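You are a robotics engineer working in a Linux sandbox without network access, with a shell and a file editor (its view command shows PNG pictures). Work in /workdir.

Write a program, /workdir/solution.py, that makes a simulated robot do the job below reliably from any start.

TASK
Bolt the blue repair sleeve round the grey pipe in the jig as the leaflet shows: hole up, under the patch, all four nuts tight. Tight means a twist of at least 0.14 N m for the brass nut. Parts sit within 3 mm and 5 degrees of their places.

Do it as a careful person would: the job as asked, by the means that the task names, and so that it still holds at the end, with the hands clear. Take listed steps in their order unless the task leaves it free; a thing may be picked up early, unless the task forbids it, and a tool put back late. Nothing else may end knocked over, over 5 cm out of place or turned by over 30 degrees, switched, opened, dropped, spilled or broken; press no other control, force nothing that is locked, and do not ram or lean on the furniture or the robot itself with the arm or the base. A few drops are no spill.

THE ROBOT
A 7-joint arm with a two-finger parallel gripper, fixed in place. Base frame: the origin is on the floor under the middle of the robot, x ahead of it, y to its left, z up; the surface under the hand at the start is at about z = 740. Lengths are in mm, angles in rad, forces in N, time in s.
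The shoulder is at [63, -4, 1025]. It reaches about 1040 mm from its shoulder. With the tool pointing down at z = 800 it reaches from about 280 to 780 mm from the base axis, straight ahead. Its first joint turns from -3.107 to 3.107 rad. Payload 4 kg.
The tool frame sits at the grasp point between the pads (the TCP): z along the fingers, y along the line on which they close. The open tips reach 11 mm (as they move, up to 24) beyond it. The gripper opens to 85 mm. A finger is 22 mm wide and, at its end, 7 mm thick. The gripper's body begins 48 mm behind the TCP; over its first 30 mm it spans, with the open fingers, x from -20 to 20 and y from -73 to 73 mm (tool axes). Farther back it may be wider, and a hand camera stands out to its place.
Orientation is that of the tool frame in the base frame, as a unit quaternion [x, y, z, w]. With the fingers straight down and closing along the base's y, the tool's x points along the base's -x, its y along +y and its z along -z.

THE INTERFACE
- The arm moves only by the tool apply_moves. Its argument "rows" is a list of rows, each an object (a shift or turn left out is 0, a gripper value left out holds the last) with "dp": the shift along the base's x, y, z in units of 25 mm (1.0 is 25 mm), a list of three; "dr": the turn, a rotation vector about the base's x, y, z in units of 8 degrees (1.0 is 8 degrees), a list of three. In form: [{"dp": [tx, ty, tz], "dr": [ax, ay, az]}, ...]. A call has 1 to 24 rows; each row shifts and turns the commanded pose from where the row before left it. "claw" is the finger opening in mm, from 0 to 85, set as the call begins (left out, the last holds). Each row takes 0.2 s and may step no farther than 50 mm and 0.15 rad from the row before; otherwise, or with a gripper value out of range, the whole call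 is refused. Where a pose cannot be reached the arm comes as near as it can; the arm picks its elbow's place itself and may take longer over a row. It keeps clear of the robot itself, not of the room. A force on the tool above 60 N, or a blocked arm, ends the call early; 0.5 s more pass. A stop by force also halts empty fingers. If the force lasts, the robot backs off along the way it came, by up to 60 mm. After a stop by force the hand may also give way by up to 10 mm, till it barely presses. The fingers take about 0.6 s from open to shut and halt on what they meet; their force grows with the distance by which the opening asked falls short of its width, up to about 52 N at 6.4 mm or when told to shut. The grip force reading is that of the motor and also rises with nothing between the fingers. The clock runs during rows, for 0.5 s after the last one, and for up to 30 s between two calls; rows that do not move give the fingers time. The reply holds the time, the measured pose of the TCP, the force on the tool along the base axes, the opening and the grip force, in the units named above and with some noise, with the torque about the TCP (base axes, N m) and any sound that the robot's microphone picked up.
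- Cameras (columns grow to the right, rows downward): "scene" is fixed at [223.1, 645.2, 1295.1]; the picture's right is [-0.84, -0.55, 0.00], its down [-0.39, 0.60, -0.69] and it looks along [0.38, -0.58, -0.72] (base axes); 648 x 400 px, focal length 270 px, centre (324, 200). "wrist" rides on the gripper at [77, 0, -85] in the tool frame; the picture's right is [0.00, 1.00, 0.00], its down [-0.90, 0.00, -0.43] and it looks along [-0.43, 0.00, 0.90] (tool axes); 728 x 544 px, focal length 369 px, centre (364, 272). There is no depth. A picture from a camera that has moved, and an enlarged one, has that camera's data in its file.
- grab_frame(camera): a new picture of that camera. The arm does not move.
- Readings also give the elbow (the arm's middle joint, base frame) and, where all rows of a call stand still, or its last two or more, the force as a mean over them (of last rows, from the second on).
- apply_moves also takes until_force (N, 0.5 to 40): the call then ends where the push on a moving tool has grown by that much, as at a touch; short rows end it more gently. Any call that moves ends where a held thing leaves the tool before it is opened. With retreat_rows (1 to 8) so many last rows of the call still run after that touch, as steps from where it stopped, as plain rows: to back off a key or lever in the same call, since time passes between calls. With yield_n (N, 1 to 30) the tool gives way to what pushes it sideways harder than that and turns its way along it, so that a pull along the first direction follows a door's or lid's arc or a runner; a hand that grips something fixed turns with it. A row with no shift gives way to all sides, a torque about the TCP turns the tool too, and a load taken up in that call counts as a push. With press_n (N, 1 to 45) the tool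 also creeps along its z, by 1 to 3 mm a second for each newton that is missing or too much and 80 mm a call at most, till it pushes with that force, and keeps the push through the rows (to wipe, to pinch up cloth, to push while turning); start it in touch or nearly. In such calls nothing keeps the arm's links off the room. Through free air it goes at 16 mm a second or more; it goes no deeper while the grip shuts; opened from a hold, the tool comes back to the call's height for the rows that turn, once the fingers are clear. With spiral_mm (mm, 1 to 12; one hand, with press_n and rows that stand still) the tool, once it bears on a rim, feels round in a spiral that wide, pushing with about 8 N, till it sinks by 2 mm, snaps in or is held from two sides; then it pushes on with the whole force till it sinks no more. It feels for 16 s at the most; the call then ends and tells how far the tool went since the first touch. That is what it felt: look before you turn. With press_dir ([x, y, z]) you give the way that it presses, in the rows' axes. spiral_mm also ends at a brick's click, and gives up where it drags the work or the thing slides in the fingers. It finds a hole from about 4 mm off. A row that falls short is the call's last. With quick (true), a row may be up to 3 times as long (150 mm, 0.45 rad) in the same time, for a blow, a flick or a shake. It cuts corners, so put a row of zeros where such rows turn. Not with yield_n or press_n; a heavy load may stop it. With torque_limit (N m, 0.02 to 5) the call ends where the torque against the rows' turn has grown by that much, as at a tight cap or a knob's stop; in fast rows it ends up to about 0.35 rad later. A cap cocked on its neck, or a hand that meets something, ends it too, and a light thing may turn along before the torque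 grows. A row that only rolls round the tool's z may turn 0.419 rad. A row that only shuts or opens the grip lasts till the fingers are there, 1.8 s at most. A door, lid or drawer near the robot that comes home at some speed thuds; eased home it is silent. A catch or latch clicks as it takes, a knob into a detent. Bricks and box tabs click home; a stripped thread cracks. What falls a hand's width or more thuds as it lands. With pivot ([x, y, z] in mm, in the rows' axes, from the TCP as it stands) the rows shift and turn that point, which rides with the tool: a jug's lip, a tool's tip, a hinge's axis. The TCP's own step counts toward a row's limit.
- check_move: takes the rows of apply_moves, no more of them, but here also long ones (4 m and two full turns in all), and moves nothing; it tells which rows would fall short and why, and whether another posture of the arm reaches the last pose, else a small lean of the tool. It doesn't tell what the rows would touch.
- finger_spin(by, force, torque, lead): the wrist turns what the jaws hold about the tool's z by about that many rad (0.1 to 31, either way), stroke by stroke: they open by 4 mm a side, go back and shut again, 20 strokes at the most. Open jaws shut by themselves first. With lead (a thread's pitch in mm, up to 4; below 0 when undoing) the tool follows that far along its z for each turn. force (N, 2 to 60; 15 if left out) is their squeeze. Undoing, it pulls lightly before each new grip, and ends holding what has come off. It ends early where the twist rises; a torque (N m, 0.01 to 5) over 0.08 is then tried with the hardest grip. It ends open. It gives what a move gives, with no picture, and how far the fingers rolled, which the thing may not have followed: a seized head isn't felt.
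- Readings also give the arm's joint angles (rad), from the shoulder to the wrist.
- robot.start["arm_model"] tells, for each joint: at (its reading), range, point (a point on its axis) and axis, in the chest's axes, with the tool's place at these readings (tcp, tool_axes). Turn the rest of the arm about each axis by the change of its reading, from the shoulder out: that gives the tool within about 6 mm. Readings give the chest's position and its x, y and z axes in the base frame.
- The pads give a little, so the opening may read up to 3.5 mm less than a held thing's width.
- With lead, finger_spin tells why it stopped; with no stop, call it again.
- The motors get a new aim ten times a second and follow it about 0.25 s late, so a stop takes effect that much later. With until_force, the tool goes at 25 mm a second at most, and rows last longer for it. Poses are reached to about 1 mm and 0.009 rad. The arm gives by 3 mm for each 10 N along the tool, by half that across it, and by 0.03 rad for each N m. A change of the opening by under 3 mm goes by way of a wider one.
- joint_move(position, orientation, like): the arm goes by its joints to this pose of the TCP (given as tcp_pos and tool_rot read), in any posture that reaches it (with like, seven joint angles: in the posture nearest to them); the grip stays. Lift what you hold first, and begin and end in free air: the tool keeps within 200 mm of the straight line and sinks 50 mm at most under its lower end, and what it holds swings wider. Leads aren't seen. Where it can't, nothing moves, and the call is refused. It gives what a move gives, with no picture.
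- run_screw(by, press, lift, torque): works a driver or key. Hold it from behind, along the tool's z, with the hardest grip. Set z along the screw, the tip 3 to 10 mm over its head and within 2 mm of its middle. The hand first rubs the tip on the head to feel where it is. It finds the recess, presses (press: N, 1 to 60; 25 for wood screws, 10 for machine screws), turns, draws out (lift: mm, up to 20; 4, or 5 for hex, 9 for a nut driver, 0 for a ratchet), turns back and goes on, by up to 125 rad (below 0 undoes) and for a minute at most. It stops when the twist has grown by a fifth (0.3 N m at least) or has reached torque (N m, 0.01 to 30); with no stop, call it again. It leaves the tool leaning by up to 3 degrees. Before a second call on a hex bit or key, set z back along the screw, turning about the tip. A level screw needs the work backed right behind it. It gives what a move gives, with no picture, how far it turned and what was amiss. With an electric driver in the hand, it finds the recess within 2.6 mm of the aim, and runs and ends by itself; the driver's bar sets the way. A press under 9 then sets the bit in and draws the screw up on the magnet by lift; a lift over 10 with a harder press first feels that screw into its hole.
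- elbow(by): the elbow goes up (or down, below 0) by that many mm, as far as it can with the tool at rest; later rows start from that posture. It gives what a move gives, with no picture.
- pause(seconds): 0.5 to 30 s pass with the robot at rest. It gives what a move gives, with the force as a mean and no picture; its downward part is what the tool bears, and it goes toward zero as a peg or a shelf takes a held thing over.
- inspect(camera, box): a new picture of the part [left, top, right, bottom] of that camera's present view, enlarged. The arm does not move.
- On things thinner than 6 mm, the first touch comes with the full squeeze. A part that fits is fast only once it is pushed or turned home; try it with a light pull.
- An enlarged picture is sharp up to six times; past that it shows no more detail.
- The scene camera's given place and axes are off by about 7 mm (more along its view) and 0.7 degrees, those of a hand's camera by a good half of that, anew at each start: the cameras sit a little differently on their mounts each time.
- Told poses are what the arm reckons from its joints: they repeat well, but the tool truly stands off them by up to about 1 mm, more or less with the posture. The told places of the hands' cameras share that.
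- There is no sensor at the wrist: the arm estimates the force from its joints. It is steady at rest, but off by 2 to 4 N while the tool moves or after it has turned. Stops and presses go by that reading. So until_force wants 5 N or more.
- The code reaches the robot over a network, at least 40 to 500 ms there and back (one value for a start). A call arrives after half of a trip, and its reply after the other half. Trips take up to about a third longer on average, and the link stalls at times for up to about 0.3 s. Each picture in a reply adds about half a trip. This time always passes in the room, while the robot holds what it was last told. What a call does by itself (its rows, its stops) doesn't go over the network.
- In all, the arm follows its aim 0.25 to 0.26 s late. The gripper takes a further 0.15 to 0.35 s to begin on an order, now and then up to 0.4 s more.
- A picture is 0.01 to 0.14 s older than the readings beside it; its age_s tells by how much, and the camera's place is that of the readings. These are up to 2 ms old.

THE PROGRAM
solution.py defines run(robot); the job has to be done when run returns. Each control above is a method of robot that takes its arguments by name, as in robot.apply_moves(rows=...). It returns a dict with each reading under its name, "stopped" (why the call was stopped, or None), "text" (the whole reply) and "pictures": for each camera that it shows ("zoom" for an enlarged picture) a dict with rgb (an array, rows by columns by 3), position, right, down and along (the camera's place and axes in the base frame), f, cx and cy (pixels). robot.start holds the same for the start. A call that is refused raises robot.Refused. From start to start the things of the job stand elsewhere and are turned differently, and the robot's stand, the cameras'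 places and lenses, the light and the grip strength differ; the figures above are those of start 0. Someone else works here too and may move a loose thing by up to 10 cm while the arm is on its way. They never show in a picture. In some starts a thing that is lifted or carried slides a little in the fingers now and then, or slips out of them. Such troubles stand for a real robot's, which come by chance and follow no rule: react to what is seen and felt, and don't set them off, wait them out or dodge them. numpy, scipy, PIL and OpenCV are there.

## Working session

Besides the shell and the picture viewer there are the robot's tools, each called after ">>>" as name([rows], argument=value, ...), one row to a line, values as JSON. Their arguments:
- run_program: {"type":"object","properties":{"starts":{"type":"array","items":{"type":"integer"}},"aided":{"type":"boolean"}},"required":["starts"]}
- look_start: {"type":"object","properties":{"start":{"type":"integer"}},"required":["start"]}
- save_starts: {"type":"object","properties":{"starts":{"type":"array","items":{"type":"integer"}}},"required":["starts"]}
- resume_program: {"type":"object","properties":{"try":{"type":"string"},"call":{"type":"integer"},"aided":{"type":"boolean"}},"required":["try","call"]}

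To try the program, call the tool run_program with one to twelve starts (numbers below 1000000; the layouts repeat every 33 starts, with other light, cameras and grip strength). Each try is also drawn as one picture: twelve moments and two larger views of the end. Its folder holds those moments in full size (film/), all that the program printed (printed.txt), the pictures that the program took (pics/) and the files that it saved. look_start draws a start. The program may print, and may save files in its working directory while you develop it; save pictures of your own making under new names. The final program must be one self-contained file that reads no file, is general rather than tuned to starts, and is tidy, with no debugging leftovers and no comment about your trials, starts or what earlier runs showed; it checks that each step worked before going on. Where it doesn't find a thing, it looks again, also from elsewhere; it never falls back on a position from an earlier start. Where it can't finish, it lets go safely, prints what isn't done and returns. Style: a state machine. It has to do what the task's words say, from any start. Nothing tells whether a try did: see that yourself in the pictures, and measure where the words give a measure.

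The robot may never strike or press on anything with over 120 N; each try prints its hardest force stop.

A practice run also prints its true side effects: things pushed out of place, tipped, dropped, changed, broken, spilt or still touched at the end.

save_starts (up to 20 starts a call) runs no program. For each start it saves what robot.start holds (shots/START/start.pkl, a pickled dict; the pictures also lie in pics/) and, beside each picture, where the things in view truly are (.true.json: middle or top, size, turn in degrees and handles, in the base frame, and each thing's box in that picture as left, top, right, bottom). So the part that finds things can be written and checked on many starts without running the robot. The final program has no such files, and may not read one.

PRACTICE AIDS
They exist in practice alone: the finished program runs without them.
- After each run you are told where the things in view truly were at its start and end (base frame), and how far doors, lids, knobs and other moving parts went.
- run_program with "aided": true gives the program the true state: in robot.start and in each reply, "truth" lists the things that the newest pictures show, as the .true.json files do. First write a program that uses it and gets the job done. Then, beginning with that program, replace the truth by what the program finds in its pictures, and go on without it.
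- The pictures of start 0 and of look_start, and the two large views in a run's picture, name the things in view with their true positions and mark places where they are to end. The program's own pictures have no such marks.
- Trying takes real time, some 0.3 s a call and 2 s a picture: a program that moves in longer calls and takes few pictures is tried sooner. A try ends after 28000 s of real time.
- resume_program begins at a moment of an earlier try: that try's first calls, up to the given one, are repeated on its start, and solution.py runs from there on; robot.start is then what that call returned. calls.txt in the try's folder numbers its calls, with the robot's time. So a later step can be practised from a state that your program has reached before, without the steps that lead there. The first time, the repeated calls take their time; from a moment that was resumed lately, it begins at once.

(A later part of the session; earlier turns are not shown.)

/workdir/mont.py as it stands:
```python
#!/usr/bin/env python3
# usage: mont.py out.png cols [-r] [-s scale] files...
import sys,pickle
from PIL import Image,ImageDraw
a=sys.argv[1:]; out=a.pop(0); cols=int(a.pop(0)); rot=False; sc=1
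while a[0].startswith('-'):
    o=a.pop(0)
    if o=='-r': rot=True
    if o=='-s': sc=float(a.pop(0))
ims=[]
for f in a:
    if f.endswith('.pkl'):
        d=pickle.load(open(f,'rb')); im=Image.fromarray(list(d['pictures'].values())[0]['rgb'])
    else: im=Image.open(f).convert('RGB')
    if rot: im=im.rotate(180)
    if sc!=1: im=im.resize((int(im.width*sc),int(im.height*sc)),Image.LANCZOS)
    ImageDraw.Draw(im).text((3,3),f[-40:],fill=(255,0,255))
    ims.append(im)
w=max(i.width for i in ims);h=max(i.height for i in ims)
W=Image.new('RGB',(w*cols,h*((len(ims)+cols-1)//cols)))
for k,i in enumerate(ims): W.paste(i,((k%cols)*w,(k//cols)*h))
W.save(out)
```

>>> run_program(starts=[1], aided=true)

```text
start 1: the program ran to its end; ended at 261 s after 209 calls; force stops 0; side effects: none; picture: runs/004_start1/film.png
truly, at the start (base frame, mm): studded lower shell middle [396.0, 80.0, 766.0], turned -40.0 degrees; holed grey pipe middle [455.0, 220.0, 753.0], turned 87.0 degrees; rubber patch middle [371.0, 385.0, 748.0], turned -68.0 degrees; arched upper shell middle [558.0, 60.0, 750.0], turned -180.0 degrees; thick washer middle [421.0, 288.0, 767.0], turned -112.0 degrees; thick washer middle [407.0, 251.0, 767.0], turned -112.0 degrees; thick washer middle [392.0, 214.0, 767.0], turned -112.0 degrees; thick washer middle [377.0, 177.0, 767.0], turned -112.0 degrees; brass nut middle [384.0, 303.0, 771.0], turned -112.0 degrees; brass nut middle [369.0, 266.0, 771.0], turned -112.0 degrees; brass nut middle [355.0, 229.0, 771.0], turned -112.0 degrees; brass nut middle [340.0, 192.0, 771.0], turned -112.0 degrees; peg board middle [381.0, 240.0, 755.0], turned -112.0 degrees; tee socket wrench middle [656.0, 80.0, 808.0], turned -74.0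 degrees; wrench block middle [656.0, 80.0, 760.0], turned -74.0 degrees; pipe rest middle [560.0, 430.0, 752.0], turned 0.0 degrees
truly, at the end (base frame, mm): studded lower shell middle [396.0, 80.0, 766.0], turned -40.0 degrees; holed grey pipe middle [455.0, 220.0, 753.0], turned 87.0 degrees; rubber patch middle [371.0, 385.0, 748.0], turned -68.0 degrees; arched upper shell middle [558.0, 60.0, 750.0], turned -180.0 degrees; purple plug middle [511.0, 490.0, 747.0], turned -90.0 degrees; purple plug middle [511.0, 538.0, 747.0], turned -90.0 degrees; pipe rest middle [560.0, 430.0, 752.0], turned 0.0 degrees; orange plug middle [511.0, 582.0, 747.0], turned -90.0 degrees; purple drip tube middle [412.0, 514.0, 744.0]; orange drip tube middle [412.0, 606.0, 744.0]; white plug middle [511.0, 674.0, 747.0], turned -90.0 degrees; white drip tube middle [412.0, 698.0, 744.0]; peg board middle [381.0, 240.0, 755.0], turned -112.0 degrees; sleeve leaflet middle [842.0, 312.0, 873.0], turned -85.0 degrees; tee socket wrench middle [656.0, 80.0, 808.0], turned -74.0 degrees
1.983, 1.497, 1.578, 1.552] 2.714062512748745
brd0 t 187.1 cmd [432.8 219.1 879.9] pos [434.2, 216.6, 942.5] rerr [ 0.3  -0.08  0.27] F [-3.6, -1.4, -1.8] T [0.16, -0.67, -0.03] w 85.2 0.0 None
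    [-0.272, 1.133, -1.662, 1.543, 0.908, 1.63, 1.435] 2.342106516750029
brd1 t 193.3 cmd [368.5 310.9 870.9] pos [370.4, 308.5, 934.0] rerr [-0.01  0.02  0.44] F [-7.3, -3.8, -3.5] T [0.09, -0.84, 0.99] w 85.2 0.1 None
    [0.871, 0.897, -0.456, 1.216, 0.684, 1.845, 0.375] 0.6491613037018578
brd2 t 198.8 cmd [438.6 216.7 876.8] pos [384.7, 289.2, 940.3] rerr [-3.23  3.45 97.05] F [-7.2, -4.4, -4.7] T [-0.09, -0.83, 0.65] w 85.2 0.2 None
    [1.122, 0.937, 0.464, 1.059, 0.052, 1.857, 0.595] -0.6314014022397165
brd3 t 203.1 cmd [391.2 212.1 888.9] pos [383.9, 288.9, 951.6] rerr [ -2.61  25.   142.73] F [-7.6, -3.3, -4.5] T [-0.13, -0.84, 0.67] w 85.2 0.2 None
    [1.176, 0.948, 0.607, 1.049, -0.023, 1.883, 0.667] -1.4545729185610148
pat0 t 210.1 cmd [319.2 364.1 847.9] pos [312.7, 441.0, 910.5] rerr [-101.33  -34.5    97.24] F [-7.3, -3.9, -1.6] T [0.17, -0.6, 0.86] w 85.2 0.0 None
    [2.089, 1.04, 0.632, 1.85, 1.056, 0.967, 0.148] -0.6643760242189649
pat1 t 220.6 cmd [347.2 444.  843.1] pos [340.2, 520.7, 906.2] rerr [-20.12  32.91 139.26] F [1.7, 1.1, 0.0] T [0.08, 0.27, 0.16] w 85.2 0.0 None
    [0.464, 0.897, -1.208, 1.71, 1.377, 1.004, 2.424] 0.6743580576586989
pat2 t 227.8 cmd [413.7 402.3 852.7] pos [406.5, 478.7, 915.6] rerr [  9.79  10.72 144.11] F [-3.4, -2.6, -3.0] T [0.2, -0.69, 0.41] w 85.2 0.2 None
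    [0.864, 0.942, -0.796, 1.218, 1.147, 1.545, 1.211] -0.3409992383460634
rest0 t 235.0 cmd [560.  374.1 871.9] pos [552.9, 450.4, 934.5] rerr [  -6.45 -106.9    97.15] F [-4.1, 0.8, 2.6] T [-0.39, 0.0, -0.25] w 85.2 0.1 None
    [-0.309, 1.597, -1.471, 1.963, 2.911, 0.515, 1.393] 1.0238263073756428
rest1 t 243.6 cmd [497.9 430.  868.8] pos [490.3, 506.5, 932.3] rerr [-13.43  -6.13 143.84] F [2.7, 2.8, 3.0] T [-0.26, 0.04, 0.38] w 85.2 0.0 None
    [0.581, 1.018, -0.106, 0.728, 2.667, -1.478, 1.991] 2.0780563593471992
rest2 t 249.4 cmd [526.8 469.6 873.7] pos [519.0, 546.3, 936.9] rerr [ -5.13  -3.38 144.26] F [1.2, 2.6, -0.1] T [-0.16, 0.22, 0.19] w 85.2 0.0 None
    [0.675, 0.784, 0.0, 1.234, 2.468, -0.801, 1.396] 1.225510817825156
rest3 t 259.8 cmd [560.  389.1 877.8] pos [540.5, 491.8, 941.2] rerr [  29.52  -21.83 -141.08] F [-8.5, -3.5, -4.1] T [0.0, -1.1, 1.06] w 85.2 0.0 None
    [1.354, 1.501, 2.012, 0.442, 2.176, -1.766, -1.747] -2.009164560294212
```

```bash
cd /workdir; d=$(ls -d runs/* | tail -1); echo $d; head -34 $d/printed.txt | cut -c1-170
```

```text
runs/004_start1
 t 1.5 cmd [500. 250. 950.] pos [500.0, 250.0, 950.2] rerr [-0.11  0.23  0.  ] F [-0.3, -2.9, 0.0] T [0.38, -0.15, -0.13] w 85.2 0.0 None
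still t 2.4 cmd [500. 250. 950.] pos [499.9, 249.7, 950.2] rerr [0. 0. 0.] F [-0.9, -1.9, -0.5] T [0.25, -0.2, -0.14] w 85.2 0.1 None
still t 3.3 cmd [500. 250. 950.] pos [500.0, 249.7, 950.2] rerr [0. 0. 0.] F [-1.0, -1.7, -0.6] T [0.22, -0.23, -0.14] w 85.2 0.1 None
still t 4.2 cmd [500. 250. 950.] pos [499.9, 249.7, 950.2] rerr [0. 0. 0.] F [-0.9, -1.8, -0.4] T [0.22, -0.21, -0.13] w 85.2 0.0 None
(0.3, 0, 0) t 5.2 cmd [500.3 250.  950. ] pos [499.9, 249.7, 950.2] rerr [0. 0. 0.] F [-0.7, -1.6, -0.6] T [0.2, -0.17, -0.13] w 85.2 0.1 None
(0.3, 0, 0) t 6.2 cmd [500.6 250.  950. ] pos [500.7, 249.7, 950.1] rerr [0.   0.11 0.  ] F [-0.7, -1.2, -1.7] T [0.14, -0.15, -0.12] w 85.2 0.0 None
(0.3, 0, 0) t 7.1 cmd [500.9 250.  950. ] pos [500.7, 249.8, 950.5] rerr [0. 0. 0.] F [-0.3, -1.0, -1.5] T [0.11, -0.12, -0.11] w 85.2 0.0 None
(0.3, 0, 0) t 8.1 cmd [501.2 250.  950. ] pos [500.7, 249.8, 950.4] rerr [0. 0. 0.] F [-0.1, -0.6, -1.3] T [0.08, -0.11, -0.1] w 85.2 0.1 None
(-0.3, 0, 0) t 9.0 cmd [500.9 250.  950. ] pos [500.7, 249.8, 950.4] rerr [0. 0. 0.] F [0.1, -0.4, -1.4] T [0.03, -0.07, -0.1] w 85.2 0.1 None
(-0.3, 0, 0) t 9.9 cmd [500.6 250.  950. ] pos [500.7, 249.8, 950.4] rerr [0. 0. 0.] F [-0.1, -0.5, -1.1] T [0.06, -0.1, -0.09] w 85.2 0.0 None
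(-0.3, 0, 0) t 10.9 cmd [500.3 250.  950. ] pos [500.7, 249.8, 950.4] rerr [0. 0. 0.] F [0.0, -0.6, -1.0] T [0.08, -0.08, -0.09] w 85.2 0.1 None
(-0.3, 0, 0) t 11.8 cmd [500. 250. 950.] pos [500.7, 249.8, 950.4] rerr [0. 0. 0.] F [-0.1, -0.4, -1.1] T [0.05, -0.1, -0.09] w 85.2 0.0 None
(0, 0.3, 0) t 12.7 cmd [500.  250.3 950. ] pos [499.9, 250.5, 950.3] rerr [0.   0.11 0.  ] F [0.4, -0.5, -0.7] T [0.11, -0.05, -0.1] w 85.2 0.0 None
(0, 0.3, 0) t 13.6 cmd [500.  250.6 950. ] pos [499.9, 250.6, 950.6] rerr [0. 0. 0.] F [0.5, -0.8, -1.1] T [0.13, -0.06, -0.1] w 85.2 0.1 None
(0, 0.3, 0) t 14.6 cmd [500.  250.9 950. ] pos [499.9, 250.6, 950.5] rerr [0. 0. 0.] F [0.4, -0.9, -1.2] T [0.14, -0.06, -0.09] w 85.2 0.0 None
(0, 0, -0.3) t 15.5 cmd [500.  250.9 949.7] pos [499.9, 250.6, 950.5] rerr [0. 0. 0.] F [0.3, -1.0, -1.3] T [0.17, -0.06, -0.1] w 85.2 0.1 None
(0, 0, -0.3) t 16.4 cmd [500.  250.9 949.4] pos [499.8, 250.5, 949.6] rerr [0. 0. 0.] F [-0.2, -1.2, -1.1] T [0.17, -0.15, -0.04] w 85.2 0.1 None
(0, 0, -0.3) t 17.4 cmd [500.  250.9 949.1] pos [499.8, 250.5, 949.6] rerr [0. 0. 0.] F [-0.3, -1.1, -1.1] T [0.15, -0.17, -0.07] w 85.2 0.0 None
(0, 0, 20) t 18.3 cmd [500.  250.9 969.1] pos [500.3, 250.9, 969.7] rerr [0. 0. 0.] F [-0.7, -1.7, -1.9] T [0.18, -0.21, -0.16] w 85.2 0.1 None
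(0, 0, -20) t 19.2 cmd [500.  250.9 949.1] pos [499.9, 251.2, 949.6] rerr [0.   0.11 0.  ] F [-0.3, 1.7, -2.2] T [-0.16, -0.17, -0.01] w 85.2 0.0 None
(20, 0, 0) t 20.1 cmd [520.  250.9 949.1] pos [520.1, 250.5, 949.3] rerr [0.   0.11 0.  ] F [-3.0, -0.1, -1.8] T [-0.16, -0.45, -0.1] w 85.2 0.0 None
(-20, 0, 0) t 21.1 cmd [500.  250.9 949.1] pos [500.1, 250.4, 950.0] rerr [ 0.   -0.11  0.  ] F [0.5, -1.0, -1.0] T [0.17, 0.09, -0.12] w 85.2 0.0 None
(0, 20, 0) t 22.0 cmd [500.  270.9 949.1] pos [500.4, 270.5, 949.1] rerr [-0.11  0.11  0.  ] F [-0.4, -0.1, -1.4] T [-0.04, -0.14, 0.01] w 85.2 0.1 None
(0, -20, 0) t 23.0 cmd [500.  250.9 949.1] pos [500.4, 251.2, 949.6] rerr [0.11 0.   0.  ] F [-1.0, -1.0, -0.6] T [0.11, -0.23, -0.11] w 85.2 0.0 None
claw t 24.5 cmd [500.  250.9 949.1] pos [500.6, 251.1, 949.1] rerr [0. 0. 0.] F [-1.0, -1.4, -1.0] T [0.13, -0.26, -0.05] w 85.2 0.1 None
claw t 27.2 cmd [500.  250.9 949.1] pos [500.6, 251.1, 949.2] rerr [0. 0. 0.] F [-1.0, -2.0, -0.4] T [0.24, -0.29, -0.04] w 70.0 0.1 None
claw t 30.2 cmd [500.  250.9 949.1] pos [499.9, 250.2, 949.1] rerr [0. 0. 0.] F [-1.4, -2.2, -1.2] T [0.25, -0.29, -0.08] w 60.4 0.0 None
claw t 32.9 cmd [500.  250.9 949.1] pos [499.9, 250.2, 949.1] rerr [0. 0. 0.] F [-1.5, -1.9, -1.2] T [0.22, -0.31, -0.07] w 45.2 0.1 None
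claw t 35.6 cmd [500.  250.9 949.1] pos [499.9, 250.2, 949.1] rerr [0. 0. 0.] F [-1.5, -2.1, -1.5] T [0.25, -0.29, -0.06] w 33.2 0.1 None
claw t 38.2 cmd [500.  250.9 949.1] pos [499.9, 250.2, 949.1] rerr [0. 0. 0.] F [-1.4, -1.9, -1.7] T [0.21, -0.3, -0.06] w 19.2 0.1 None
claw t 40.9 cmd [500.  250.9 949.1] pos [499.9, 250.2, 949.1] rerr [0. 0. 0.] F [-1.2, -2.2, -1.5] T [0.26, -0.27, -0.06] w 13.2 0.0 None
claw t 43.4 cmd [500.  250.9 949.1] pos [499.9, 250.2, 949.1] rerr [0. 0. 0.] F [-1.0, -2.2, -1.3] T [0.26, -0.25, -0.06] w 0.0 36.4 None
claw t 46.4 cmd [500.  250.9 949.1] pos [499.9, 250.2, 949.1] rerr [0. 0. 0.] F [-0.6, -2.1, -0.9] T [0.21, -0.21, -0.09] w 85.2 0.1 None
jig0 t 51.2 cmd [611.9 235.  914.9] pos [611.9, 234.7, 915.0] rerr [ 0.1  -0.03 -0.13] F [-0.6, 0.6, -2.1] T [-0.01, -0.08, -0.08] w 85.2 0.0 None
```

```bash
cd /workdir; d=$(ls -d runs/* | tail -1); sed -n 34,78p $d/printed.txt | cut -c1-140 | sed 's/ F \[.*//' | paste - -; grep -v "apply_moves$\|grab_frame$\|inspect$" $d/calls.txt | head
```

```text
jig0 t 51.2 cmd [611.9 235.  914.9] pos [611.9, 234.7, 915.0] rerr [ 0.1  -0.03 -0.13]	    [0.218, 1.038, -0.497, 0.686, 0.309, 1.681, 2.615] 2.7801065819365594
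jig1 t 56.4 cmd [569.1 221.9 923.3] pos [569.1, 221.6, 923.5] rerr [ 0.04  0.11 -0.18]	    [0.239, 0.707, -0.318, 1.271, 0.218, 1.197, 1.789] 1.945132759245631
jig2 t 61.6 cmd [556.  179.1 914.9] pos [556.3, 179.6, 915.3] rerr [ 0.07  0.09 -0.07]	    [0.061, 0.613, -0.251, 1.491, -0.091, 0.995, 1.354] 1.3535692208272785
jig3 t 66.8 cmd [556.  289.4 915.4] pos [556.3, 289.8, 915.4] rerr [-0.15  0.14 -0.11]	    [0.693, 0.962, -0.024, 0.833, 0.346, 1.641, 0.834] 0.8679853576959404
jig4 t 72.9 cmd [473.4 204.9 899.7] pos [473.3, 204.2, 900.5] rerr [ 0.03 -0.1   0.18]	    [0.604, 0.318, 0.133, 2.142, 0.066, 0.25, -0.197] -0.1549256414495459
jig5 t 79.0 cmd [516.5 274.5 914.9] pos [517.0, 274.0, 915.0] rerr [-0.06  0.1   0.12]	    [0.949, 0.648, 0.476, 1.461, -0.068, 1.04, -1.318] -1.457093803869704
jig6 t 84.5 cmd [556.  180.6 915.4] pos [556.6, 180.3, 915.6] rerr [-0.01  0.11  0.27]	    [0.354, 0.623, 0.414, 1.569, -0.761, 1.126, -1.19] -1.6709358854052787
jig7 t 89.6 cmd [517.6 196.6 915.4] pos [517.6, 196.2, 915.4] rerr [0.11 0.04 0.07]	    [0.677, 0.405, 0.539, 1.984, -0.859, 0.592, -1.888] -2.6338956970760687
jig8 t 102.6 cmd [487.9 235.  910. ] pos [488.7, 235.7, 910.2] rerr [-0.39 -0.02  0.13]	    [0.576, 0.389, -0.175, 2.04, 0.96, 0.504, 1.611] 2.431065696213544
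jig9 t 107.8 cmd [443.3 235.  881.4] pos [444.5, 235.8, 881.7] rerr [0.  0.1 0. ]	    [0.787, 0.524, -0.262, 2.375, 1.885, 0.846, 0.387] 2.148773046625471
low0 t 114.3 cmd [438.8  44.1 879.9] pos [439.7, 45.3, 879.7] rerr [0.24 0.09 0.45]	    [-0.356, 0.565, -0.518, 1.798, 0.122, 1.005, 2.264] 2.445052601108353
low1 t 120.0 cmd [356.4 113.2 881.7] pos [357.3, 113.3, 881.9] rerr [-0.06  0.12  0.24]	    [0.648, 0.382, -0.377, 2.339, 1.056, 0.887, 0.565] 1.4872534973504923
low2 t 126.5 cmd [429.2 119.6 881.7] pos [430.4, 119.6, 882.2] rerr [0.07 0.02 0.26]	    [0.431, 0.785, -0.093, 1.429, 0.269, 1.517, 0.265] 0.38626316619504486
low3 t 133.1 cmd [458.4  27.7 864.2] pos [459.4, 27.6, 864.3] rerr [ 0.07 -0.22  0.2 ]	    [-0.11, 0.979, 0.206, 1.276, -0.478, 1.745, -0.264] -0.48630141100373425
low4 t 145.1 cmd [343.7  17.6 864.2] pos [345.2, 17.4, 927.3] rerr [-0.18  0.01  0.2 ]	    [-1.812, 0.846, -1.454, 2.529, -0.044, 0.271, -1.71] -1.3731674063232533
low5 t 150.7 cmd [396.   50.3 888.9] pos [397.1, 50.0, 951.6] rerr [-0.25  0.03  0.25]	    [-1.126, 0.609, -1.318, 1.983, 0.195, 0.937, -1.799] -1.3355394600696053
up0 t 156.1 cmd [558.  115.9 869.9] pos [558.8, 115.1, 932.8] rerr [-0.15  0.35  0.2 ]	    [-0.08, 0.78, -0.836, 1.351, 0.74, 1.428, -2.386] -1.9274139851748902
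up1 t 162.2 cmd [558.  -21.4 854.2] pos [559.4, -22.7, 916.7] rerr [-0.06 -0.06  0.33]	    [-1.004, 1.208, -1.236, 1.353, 0.23, 1.25, -1.541] -1.0919984409121666
up2 t 168.3 cmd [495.6  24.  860.9] pos [496.5, 23.2, 923.9] rerr [-0.07 -0.23  0.32]	    [-1.182, 0.613, -1.168, 2.367, -0.236, -0.113, -2.096] -2.283857638667406
up3 t 181.8 cmd [528.7  65.2 878.9] pos [530.0, 63.5, 941.7] rerr [0.06 0.19 0.25]	    [-0.613, 1.11, -1.789, 1.983, 1.497, 1.578, 1.552] 2.714062512748745
brd0 t 187.1 cmd [432.8 219.1 879.9] pos [434.2, 216.6, 942.5] rerr [ 0.3  -0.08  0.27]	    [-0.272, 1.133, -1.662, 1.543, 0.908, 1.63, 1.435] 2.342106516750029
brd1 t 193.3 cmd [368.5 310.9 870.9] pos [370.4, 308.5, 934.0] rerr [-0.01  0.02  0.44]	    [0.871, 0.897, -0.456, 1.216, 0.684, 1.845, 0.375] 0.6491613037018578
brd2 t 198.8 cmd [438.6 216.7 876.8] pos [384.7, 289.2, 940.3] rerr [-3.23  3.45 97.05]	
```

```bash
cd /workdir/runs/004_start1; /workdir/mont.py /workdir/pics/a.png 2 jig3.pkl jig9.pkl jig9z.pkl low1z.pkl low2z.pkl low3z.pkl;  /workdir/mont.py /workdir/pics/b.png 2 claw85.pkl claw60.pkl claw19.pkl claw19z.pkl claw0.pkl claw85z.pkl
```

```text
(no output)
```

View /workdir/pics/a.png

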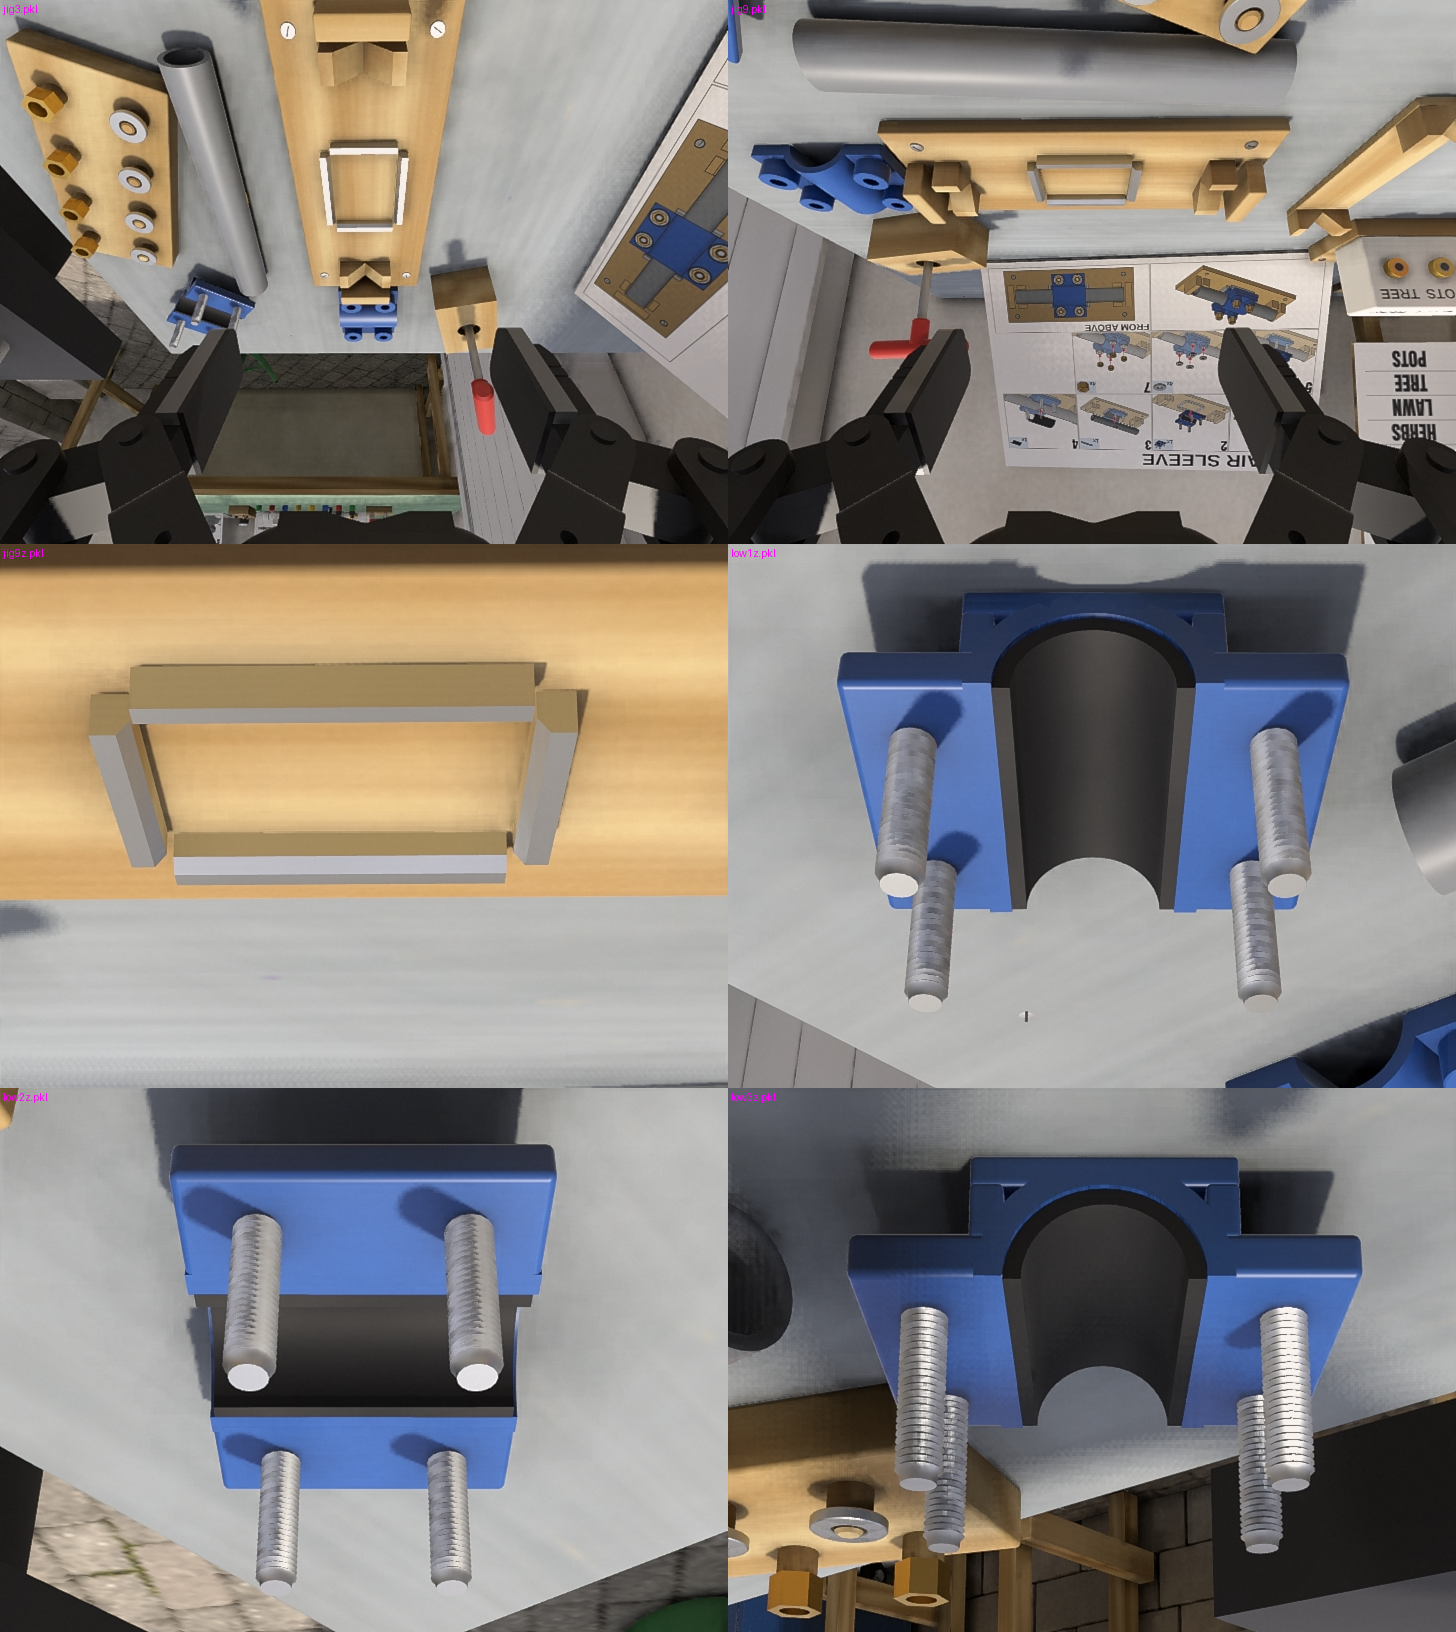

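View /workdir/pics/b.png

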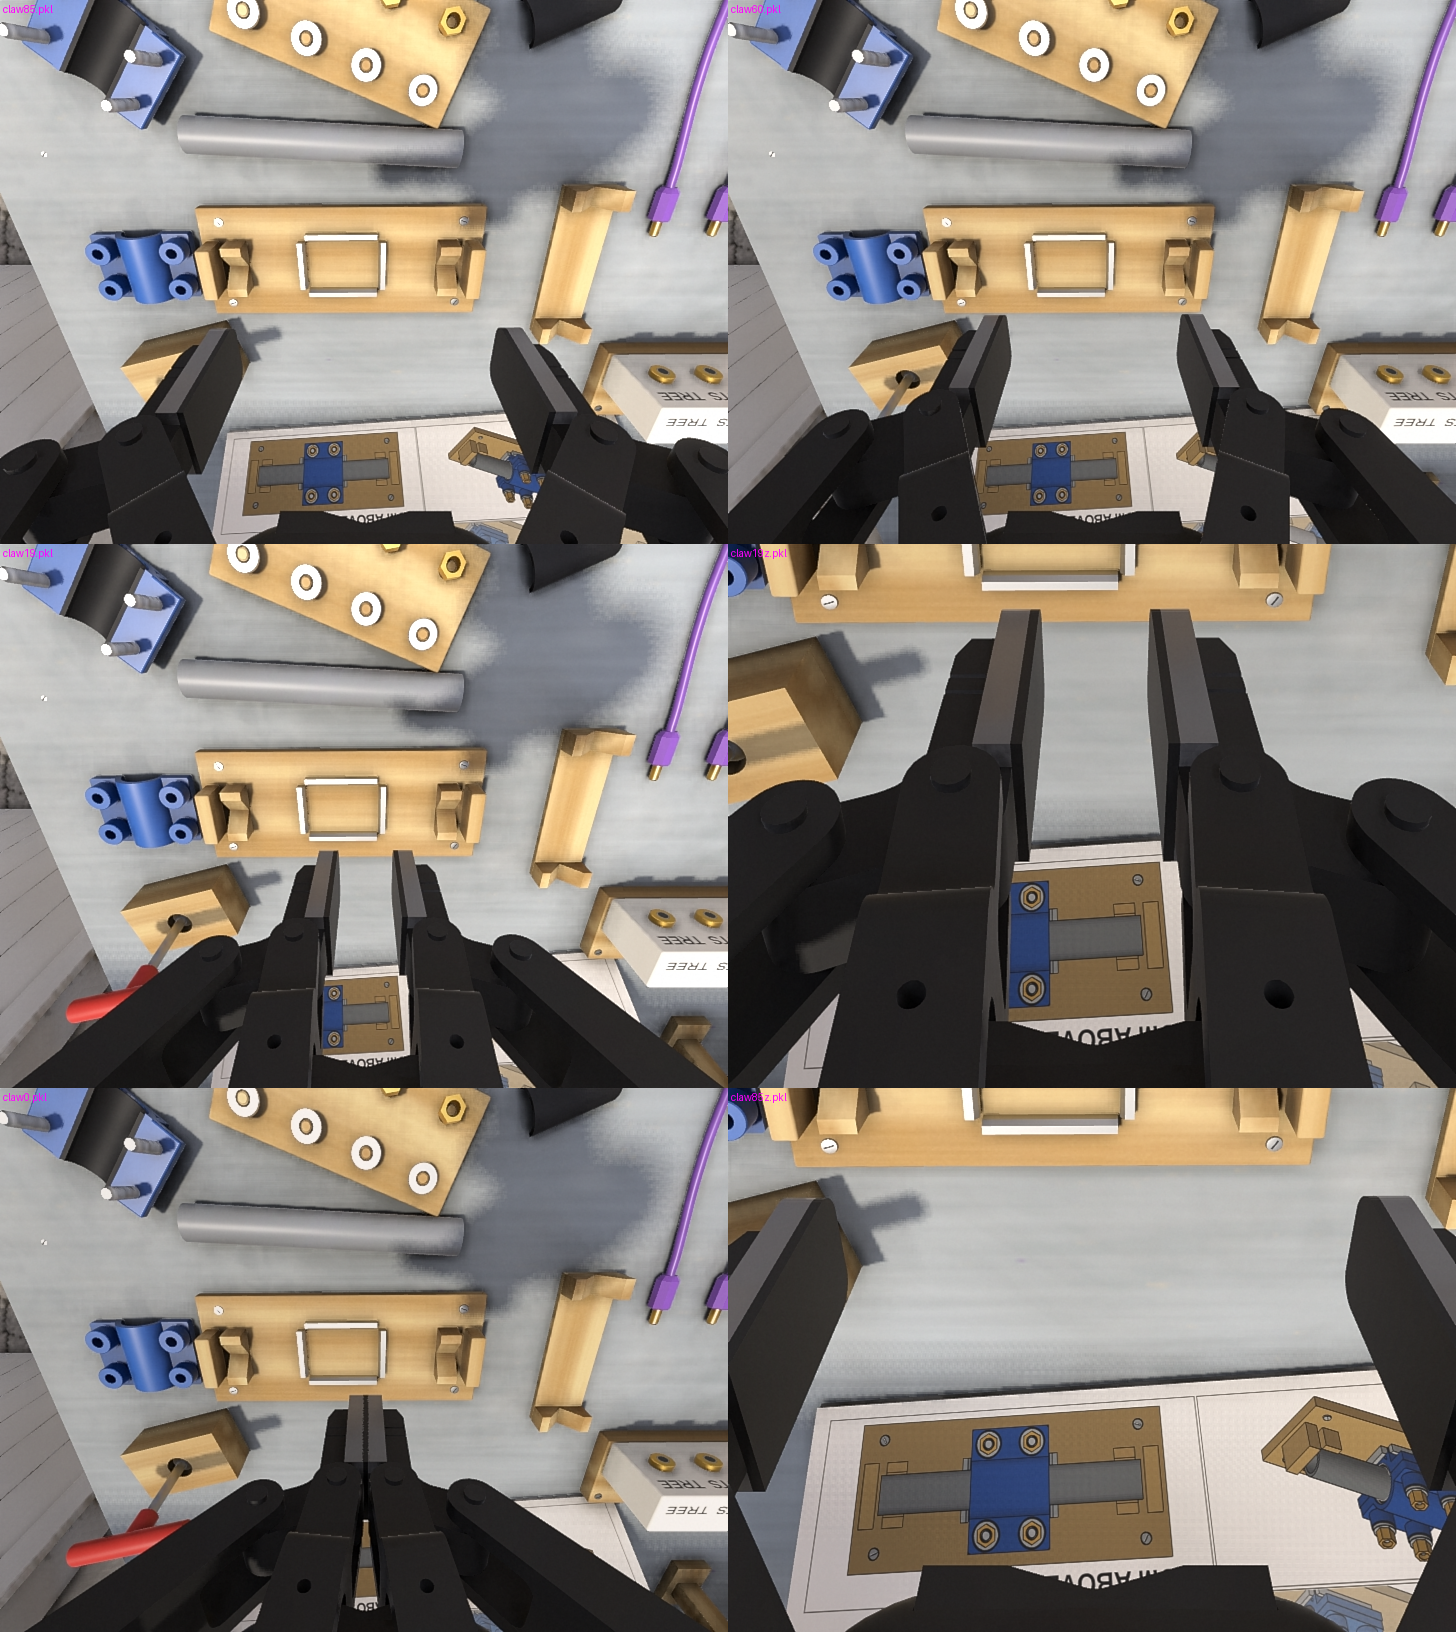

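```bash
cd /workdir; python3 - <<'E'
import pickle,numpy as np
from scipy.spatial.transform import Rotation as Rot
np.set_printoptions(precision=4,suppress=True)
for s in range(21):
    st=pickle.load(open(f'shots/{s}/start.pkl','rb')); p=st['pictures']['wrist']
    R=Rot.from_quat(st['tool_rot']).as_matrix(); Rc=np.c_[p['right'],p['down'],p['along']]
    M=R.T@Rc
    print(s,R.T@(p['position']-st['tcp_pos']),M[:,0],M[:,2])
E
cd runs/004_start1;  /workdir/mont.py /workdir/pics/a.png 2 up1z.pkl up3.pkl brd0.pkl brd1.pkl jig0.pkl jig6.pkl
```

```text
0 [ 76.4  -1.1 -84.6] [-0.0003  1.      0.0003] [-0.4299 -0.0004  0.9029]
1 [ 76.7  -1.  -84.6] [0.0007 1.     0.0001] [-0.4302  0.0002  0.9027]
2 [ 75.3996   0.2508 -82.9   ] [-0.0015  1.     -0.0001] [-0.4294 -0.0006  0.9032]
3 [ 75.7016  -0.7486 -84.7   ] [-0.0002  1.      0.0005] [-0.4302 -0.0006  0.9027]
4 [ 78.1319  -0.4436 -84.6564] [0.0017 1.     0.0004] [-0.429   0.0003  0.9034]
5 [ 76.7  -1.3 -84.5] [0.0004 1.     0.0006] [-0.4299 -0.0003  0.9029]
6 [ 76.    0.9 -84.5] [-0.0014  1.      0.0007] [-0.4299 -0.0013  0.9029]
7 [ 76.9  -0.8 -84.6] [ 0.0012  1.     -0.0012] [-0.4297  0.0015  0.903 ]
8 [ 77.5  -0.1 -84.8] [0.0014 1.     0.0003] [-0.4313  0.0003  0.9022]
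9 [ 75.7     -0.3308 -84.6008] [0.001 1.    0.001] [-0.4302 -0.0005  0.9027]
10 [ 75.9016  -0.7482 -84.5   ] [-0.0002  1.     -0.0019] [-0.4308  0.0015  0.9025]
11 [ 75.899   0.483 -84.401] [-0.0017  1.     -0.0005] [-0.4295 -0.0002  0.9031]
12 [ 77.3382   0.5691 -84.3904] [-0.0007  1.     -0.0005] [-0.4314  0.0001  0.9023]
13 [ 75.8   0.8 -84.3] [ 0.0002  1.     -0.0006] [-0.4312  0.0006  0.9023]
14 [ 75.9   0.3 -84.6] [-0.0007  1.      0.003 ] [-0.431  -0.003   0.9023]
15 [ 77.1     -1.4688 -84.3972] [0.0005 1.     0.0012] [-0.4301 -0.0009  0.9028]
16 [ 75.7   0.3 -84.4] [-0.0008  1.      0.    ] [-0.431  -0.0004  0.9024]
17 [ 75.9004  -0.1482 -84.3   ] [-0.0014  1.     -0.0007] [-0.4293  0.      0.9032]
18 [ 76.4968   1.653  -84.5   ] [-0.0013  1.     -0.0003] [-0.4303 -0.0003  0.9027]
19 [ 75.9   0.4 -84.4] [ 0.0017  1.     -0.0018] [-0.4296  0.0023  0.903 ]
20 [ 77.9321  -0.344  -84.456 ] [-0.0011  1.      0.0007] [-0.4298 -0.0012  0.903 ]
```

View /workdir/pics/a.png

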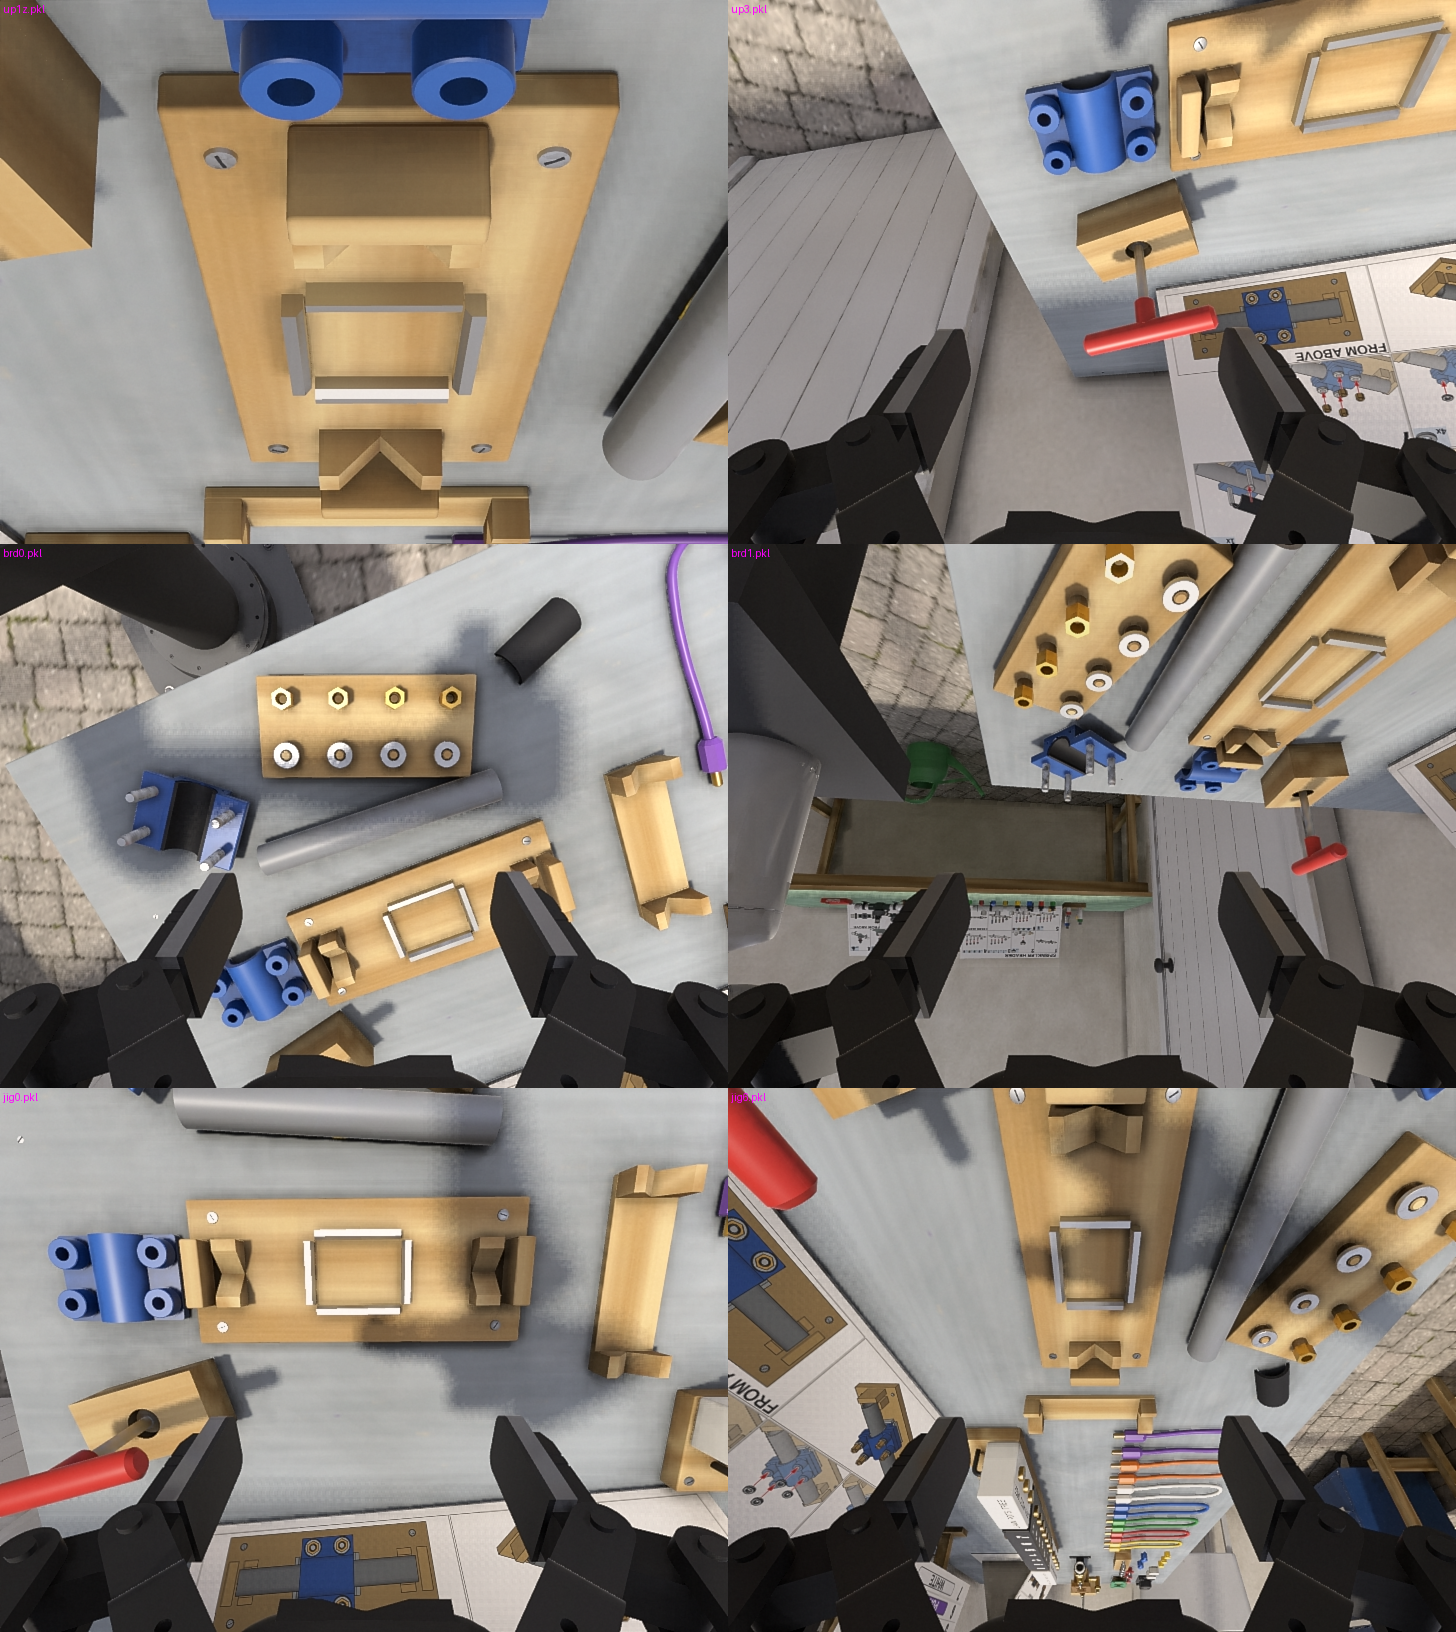

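```bash
cd /workdir; python3 - <<'E'
import pickle,numpy as np,re
from scipy.spatial.transform import Rotation as Rot
np.set_printoptions(precision=2,suppress=True)
a=np.arcsin(.4301)
M=np.array([[0,-np.cos(a),-np.sin(a)],[1,0,0],[0,-np.sin(a),np.cos(a)]])
for l in open('runs/004_start1/printed.txt'):
    m=re.match(r'(\w+\d) t .* pos (\[.*?\])',l)
    if not m: continue
    r=pickle.load(open(f'runs/004_start1/{m[1]}.pkl','rb'));p=r['pictures']['wrist']
    z=pickle.load(open(f'runs/004_start1/{m[1]}z.pkl','rb'))['pictures']['zoom']
    Rc=np.c_[p['right'],p['down'],p['along']]; R=Rc@M.T
    print(m[1],R.T@(p['position']-eval(m[2])),z['position']-p['position'],p['age_s'],z['f'],z['cx'],z['cy'],z['rgb'].shape)
E
```

```text
jig0 [ 76.68  -0.68 -84.75] [0.  0.1 0.2] 0.015 1568.8 366.1 620.5 (544, 728, 3)
jig1 [ 76.15  -0.63 -84.53] [0.  0.  0.1] 0.018 1568.8 366.1 620.5 (544, 728, 3)
jig2 [ 75.81   0.12 -85.06] [0.1 0.  0.1] 0.025 1568.8 366.1 620.5 (544, 728, 3)
jig3 [ 76.13  -0.03 -84.38] [0.1 0.  0.2] 0.031 1568.8 366.1 620.5 (544, 728, 3)
jig4 [ 76.9    0.62 -84.31] [0.  0.  0.1] 0.03 1568.8 366.1 620.5 (544, 728, 3)
jig5 [ 77.31   0.7  -84.37] [0.1 0.  0.1] 0.016 1568.8 366.1 620.5 (544, 728, 3)
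jig6 [ 77.79   0.02 -84.94] [0.1 0.  0.2] 0.032 1568.8 366.1 620.5 (544, 728, 3)
jig7 [ 77.57  -0.61 -85.13] [0.  0.  0.1] 0.038 1568.8 366.1 620.5 (544, 728, 3)
jig8 [ 76.9   -0.81 -84.38] [0.  0.  0.1] 0.032 1568.8 366.1 620.5 (544, 728, 3)
jig9 [ 76.65  -0.97 -84.53] [0.  0.1 0.1] 0.025 1568.8 366.1 620.5 (544, 728, 3)
low0 [ 76.31  -0.64 -84.66] [0.  0.  0.1] 0.037 1195.3 365.6 537.5 (544, 728, 3)
low1 [ 76.29  -0.54 -84.13] [0.  0.1 0.1] 0.043 1195.3 365.6 537.5 (544, 728, 3)
low2 [ 76.18   0.76 -84.07] [0.1 0.  0.1] 0.022 1195.3 365.6 537.5 (544, 728, 3)
low3 [ 77.06   1.   -85.37] [0.1 0.  0.1] 0.017 1195.3 365.6 537.5 (544, 728, 3)
low4 [ 77.12  -0.47 -85.41] [ 0.  -0.1  0. ] 0.042 1195.3 365.6 537.5 (544, 728, 3)
low5 [ 77.39   0.03 -84.94] [0. 0. 0.] 0.018 1195.3 365.6 537.5 (544, 728, 3)
up0 [ 77.63  -0.03 -84.42] [0.  0.  0.1] 0.028 1329.8 365.8 569.2 (544, 728, 3)
up1 [ 77.31   0.09 -85.39] [0.  0.1 0.1] 0.02 1329.8 365.8 569.2 (544, 728, 3)
up2 [ 77.17  -0.83 -84.64] [ 0.  -0.1  0.1] 0.019 1329.8 365.8 569.2 (544, 728, 3)
up3 [ 76.41  -0.77 -84.49] [0. 0. 0.] 0.04 1329.8 365.8 569.2 (544, 728, 3)
brd0 [ 76.36  -0.83 -84.82] [0.  0.  0.1] 0.023 1329.8 365.8 569.2 (544, 728, 3)
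brd1 [ 76.08   0.01 -83.83] [0.  0.  0.1] 0.038 1329.8 365.8 569.2 (544, 728, 3)
brd2 [ 76.41   0.36 -83.89] [0.  0.  0.1] 0.021 1329.8 365.8 569.2 (544, 728, 3)
brd3 [ 76.39   0.21 -83.92] [0.  0.  0.2] 0.038 1329.8 365.8 569.2 (544, 728, 3)
pat0 [ 76.62  -0.58 -84.62] [-0.1  0.   0.1] 0.02 1809.0 366.5 676.3 (544, 728, 3)
pat1 [ 77.86  -0.2  -84.96] [0. 0. 0.] 0.022 1809.0 366.5 676.3 (544, 728, 3)
pat2 [ 76.64  -0.6  -84.69] [ 0.  -0.1  0. ] 0.02 1809.0 366.5 676.3 (544, 728, 3)
rest0 [ 77.03  -0.44 -85.27] [ 0.  -0.1  0.1] 0.042 999.0 365.4 495.3 (544, 728, 3)
rest1 [ 77.43   0.75 -84.98] [ 0.1  0.  -0.1] 0.033 999.0 365.4 495.3 (544, 728, 3)
rest2 [ 77.71   0.08 -85.29] [-0.1  0.   0.1] 0.032 999.0 365.4 495.3 (544, 728, 3)
rest3 [ 76.08  -0.6  -83.98] [0.  0.  0.1] 0.044 999.0 365.4 495.3 (544, 728, 3)
```

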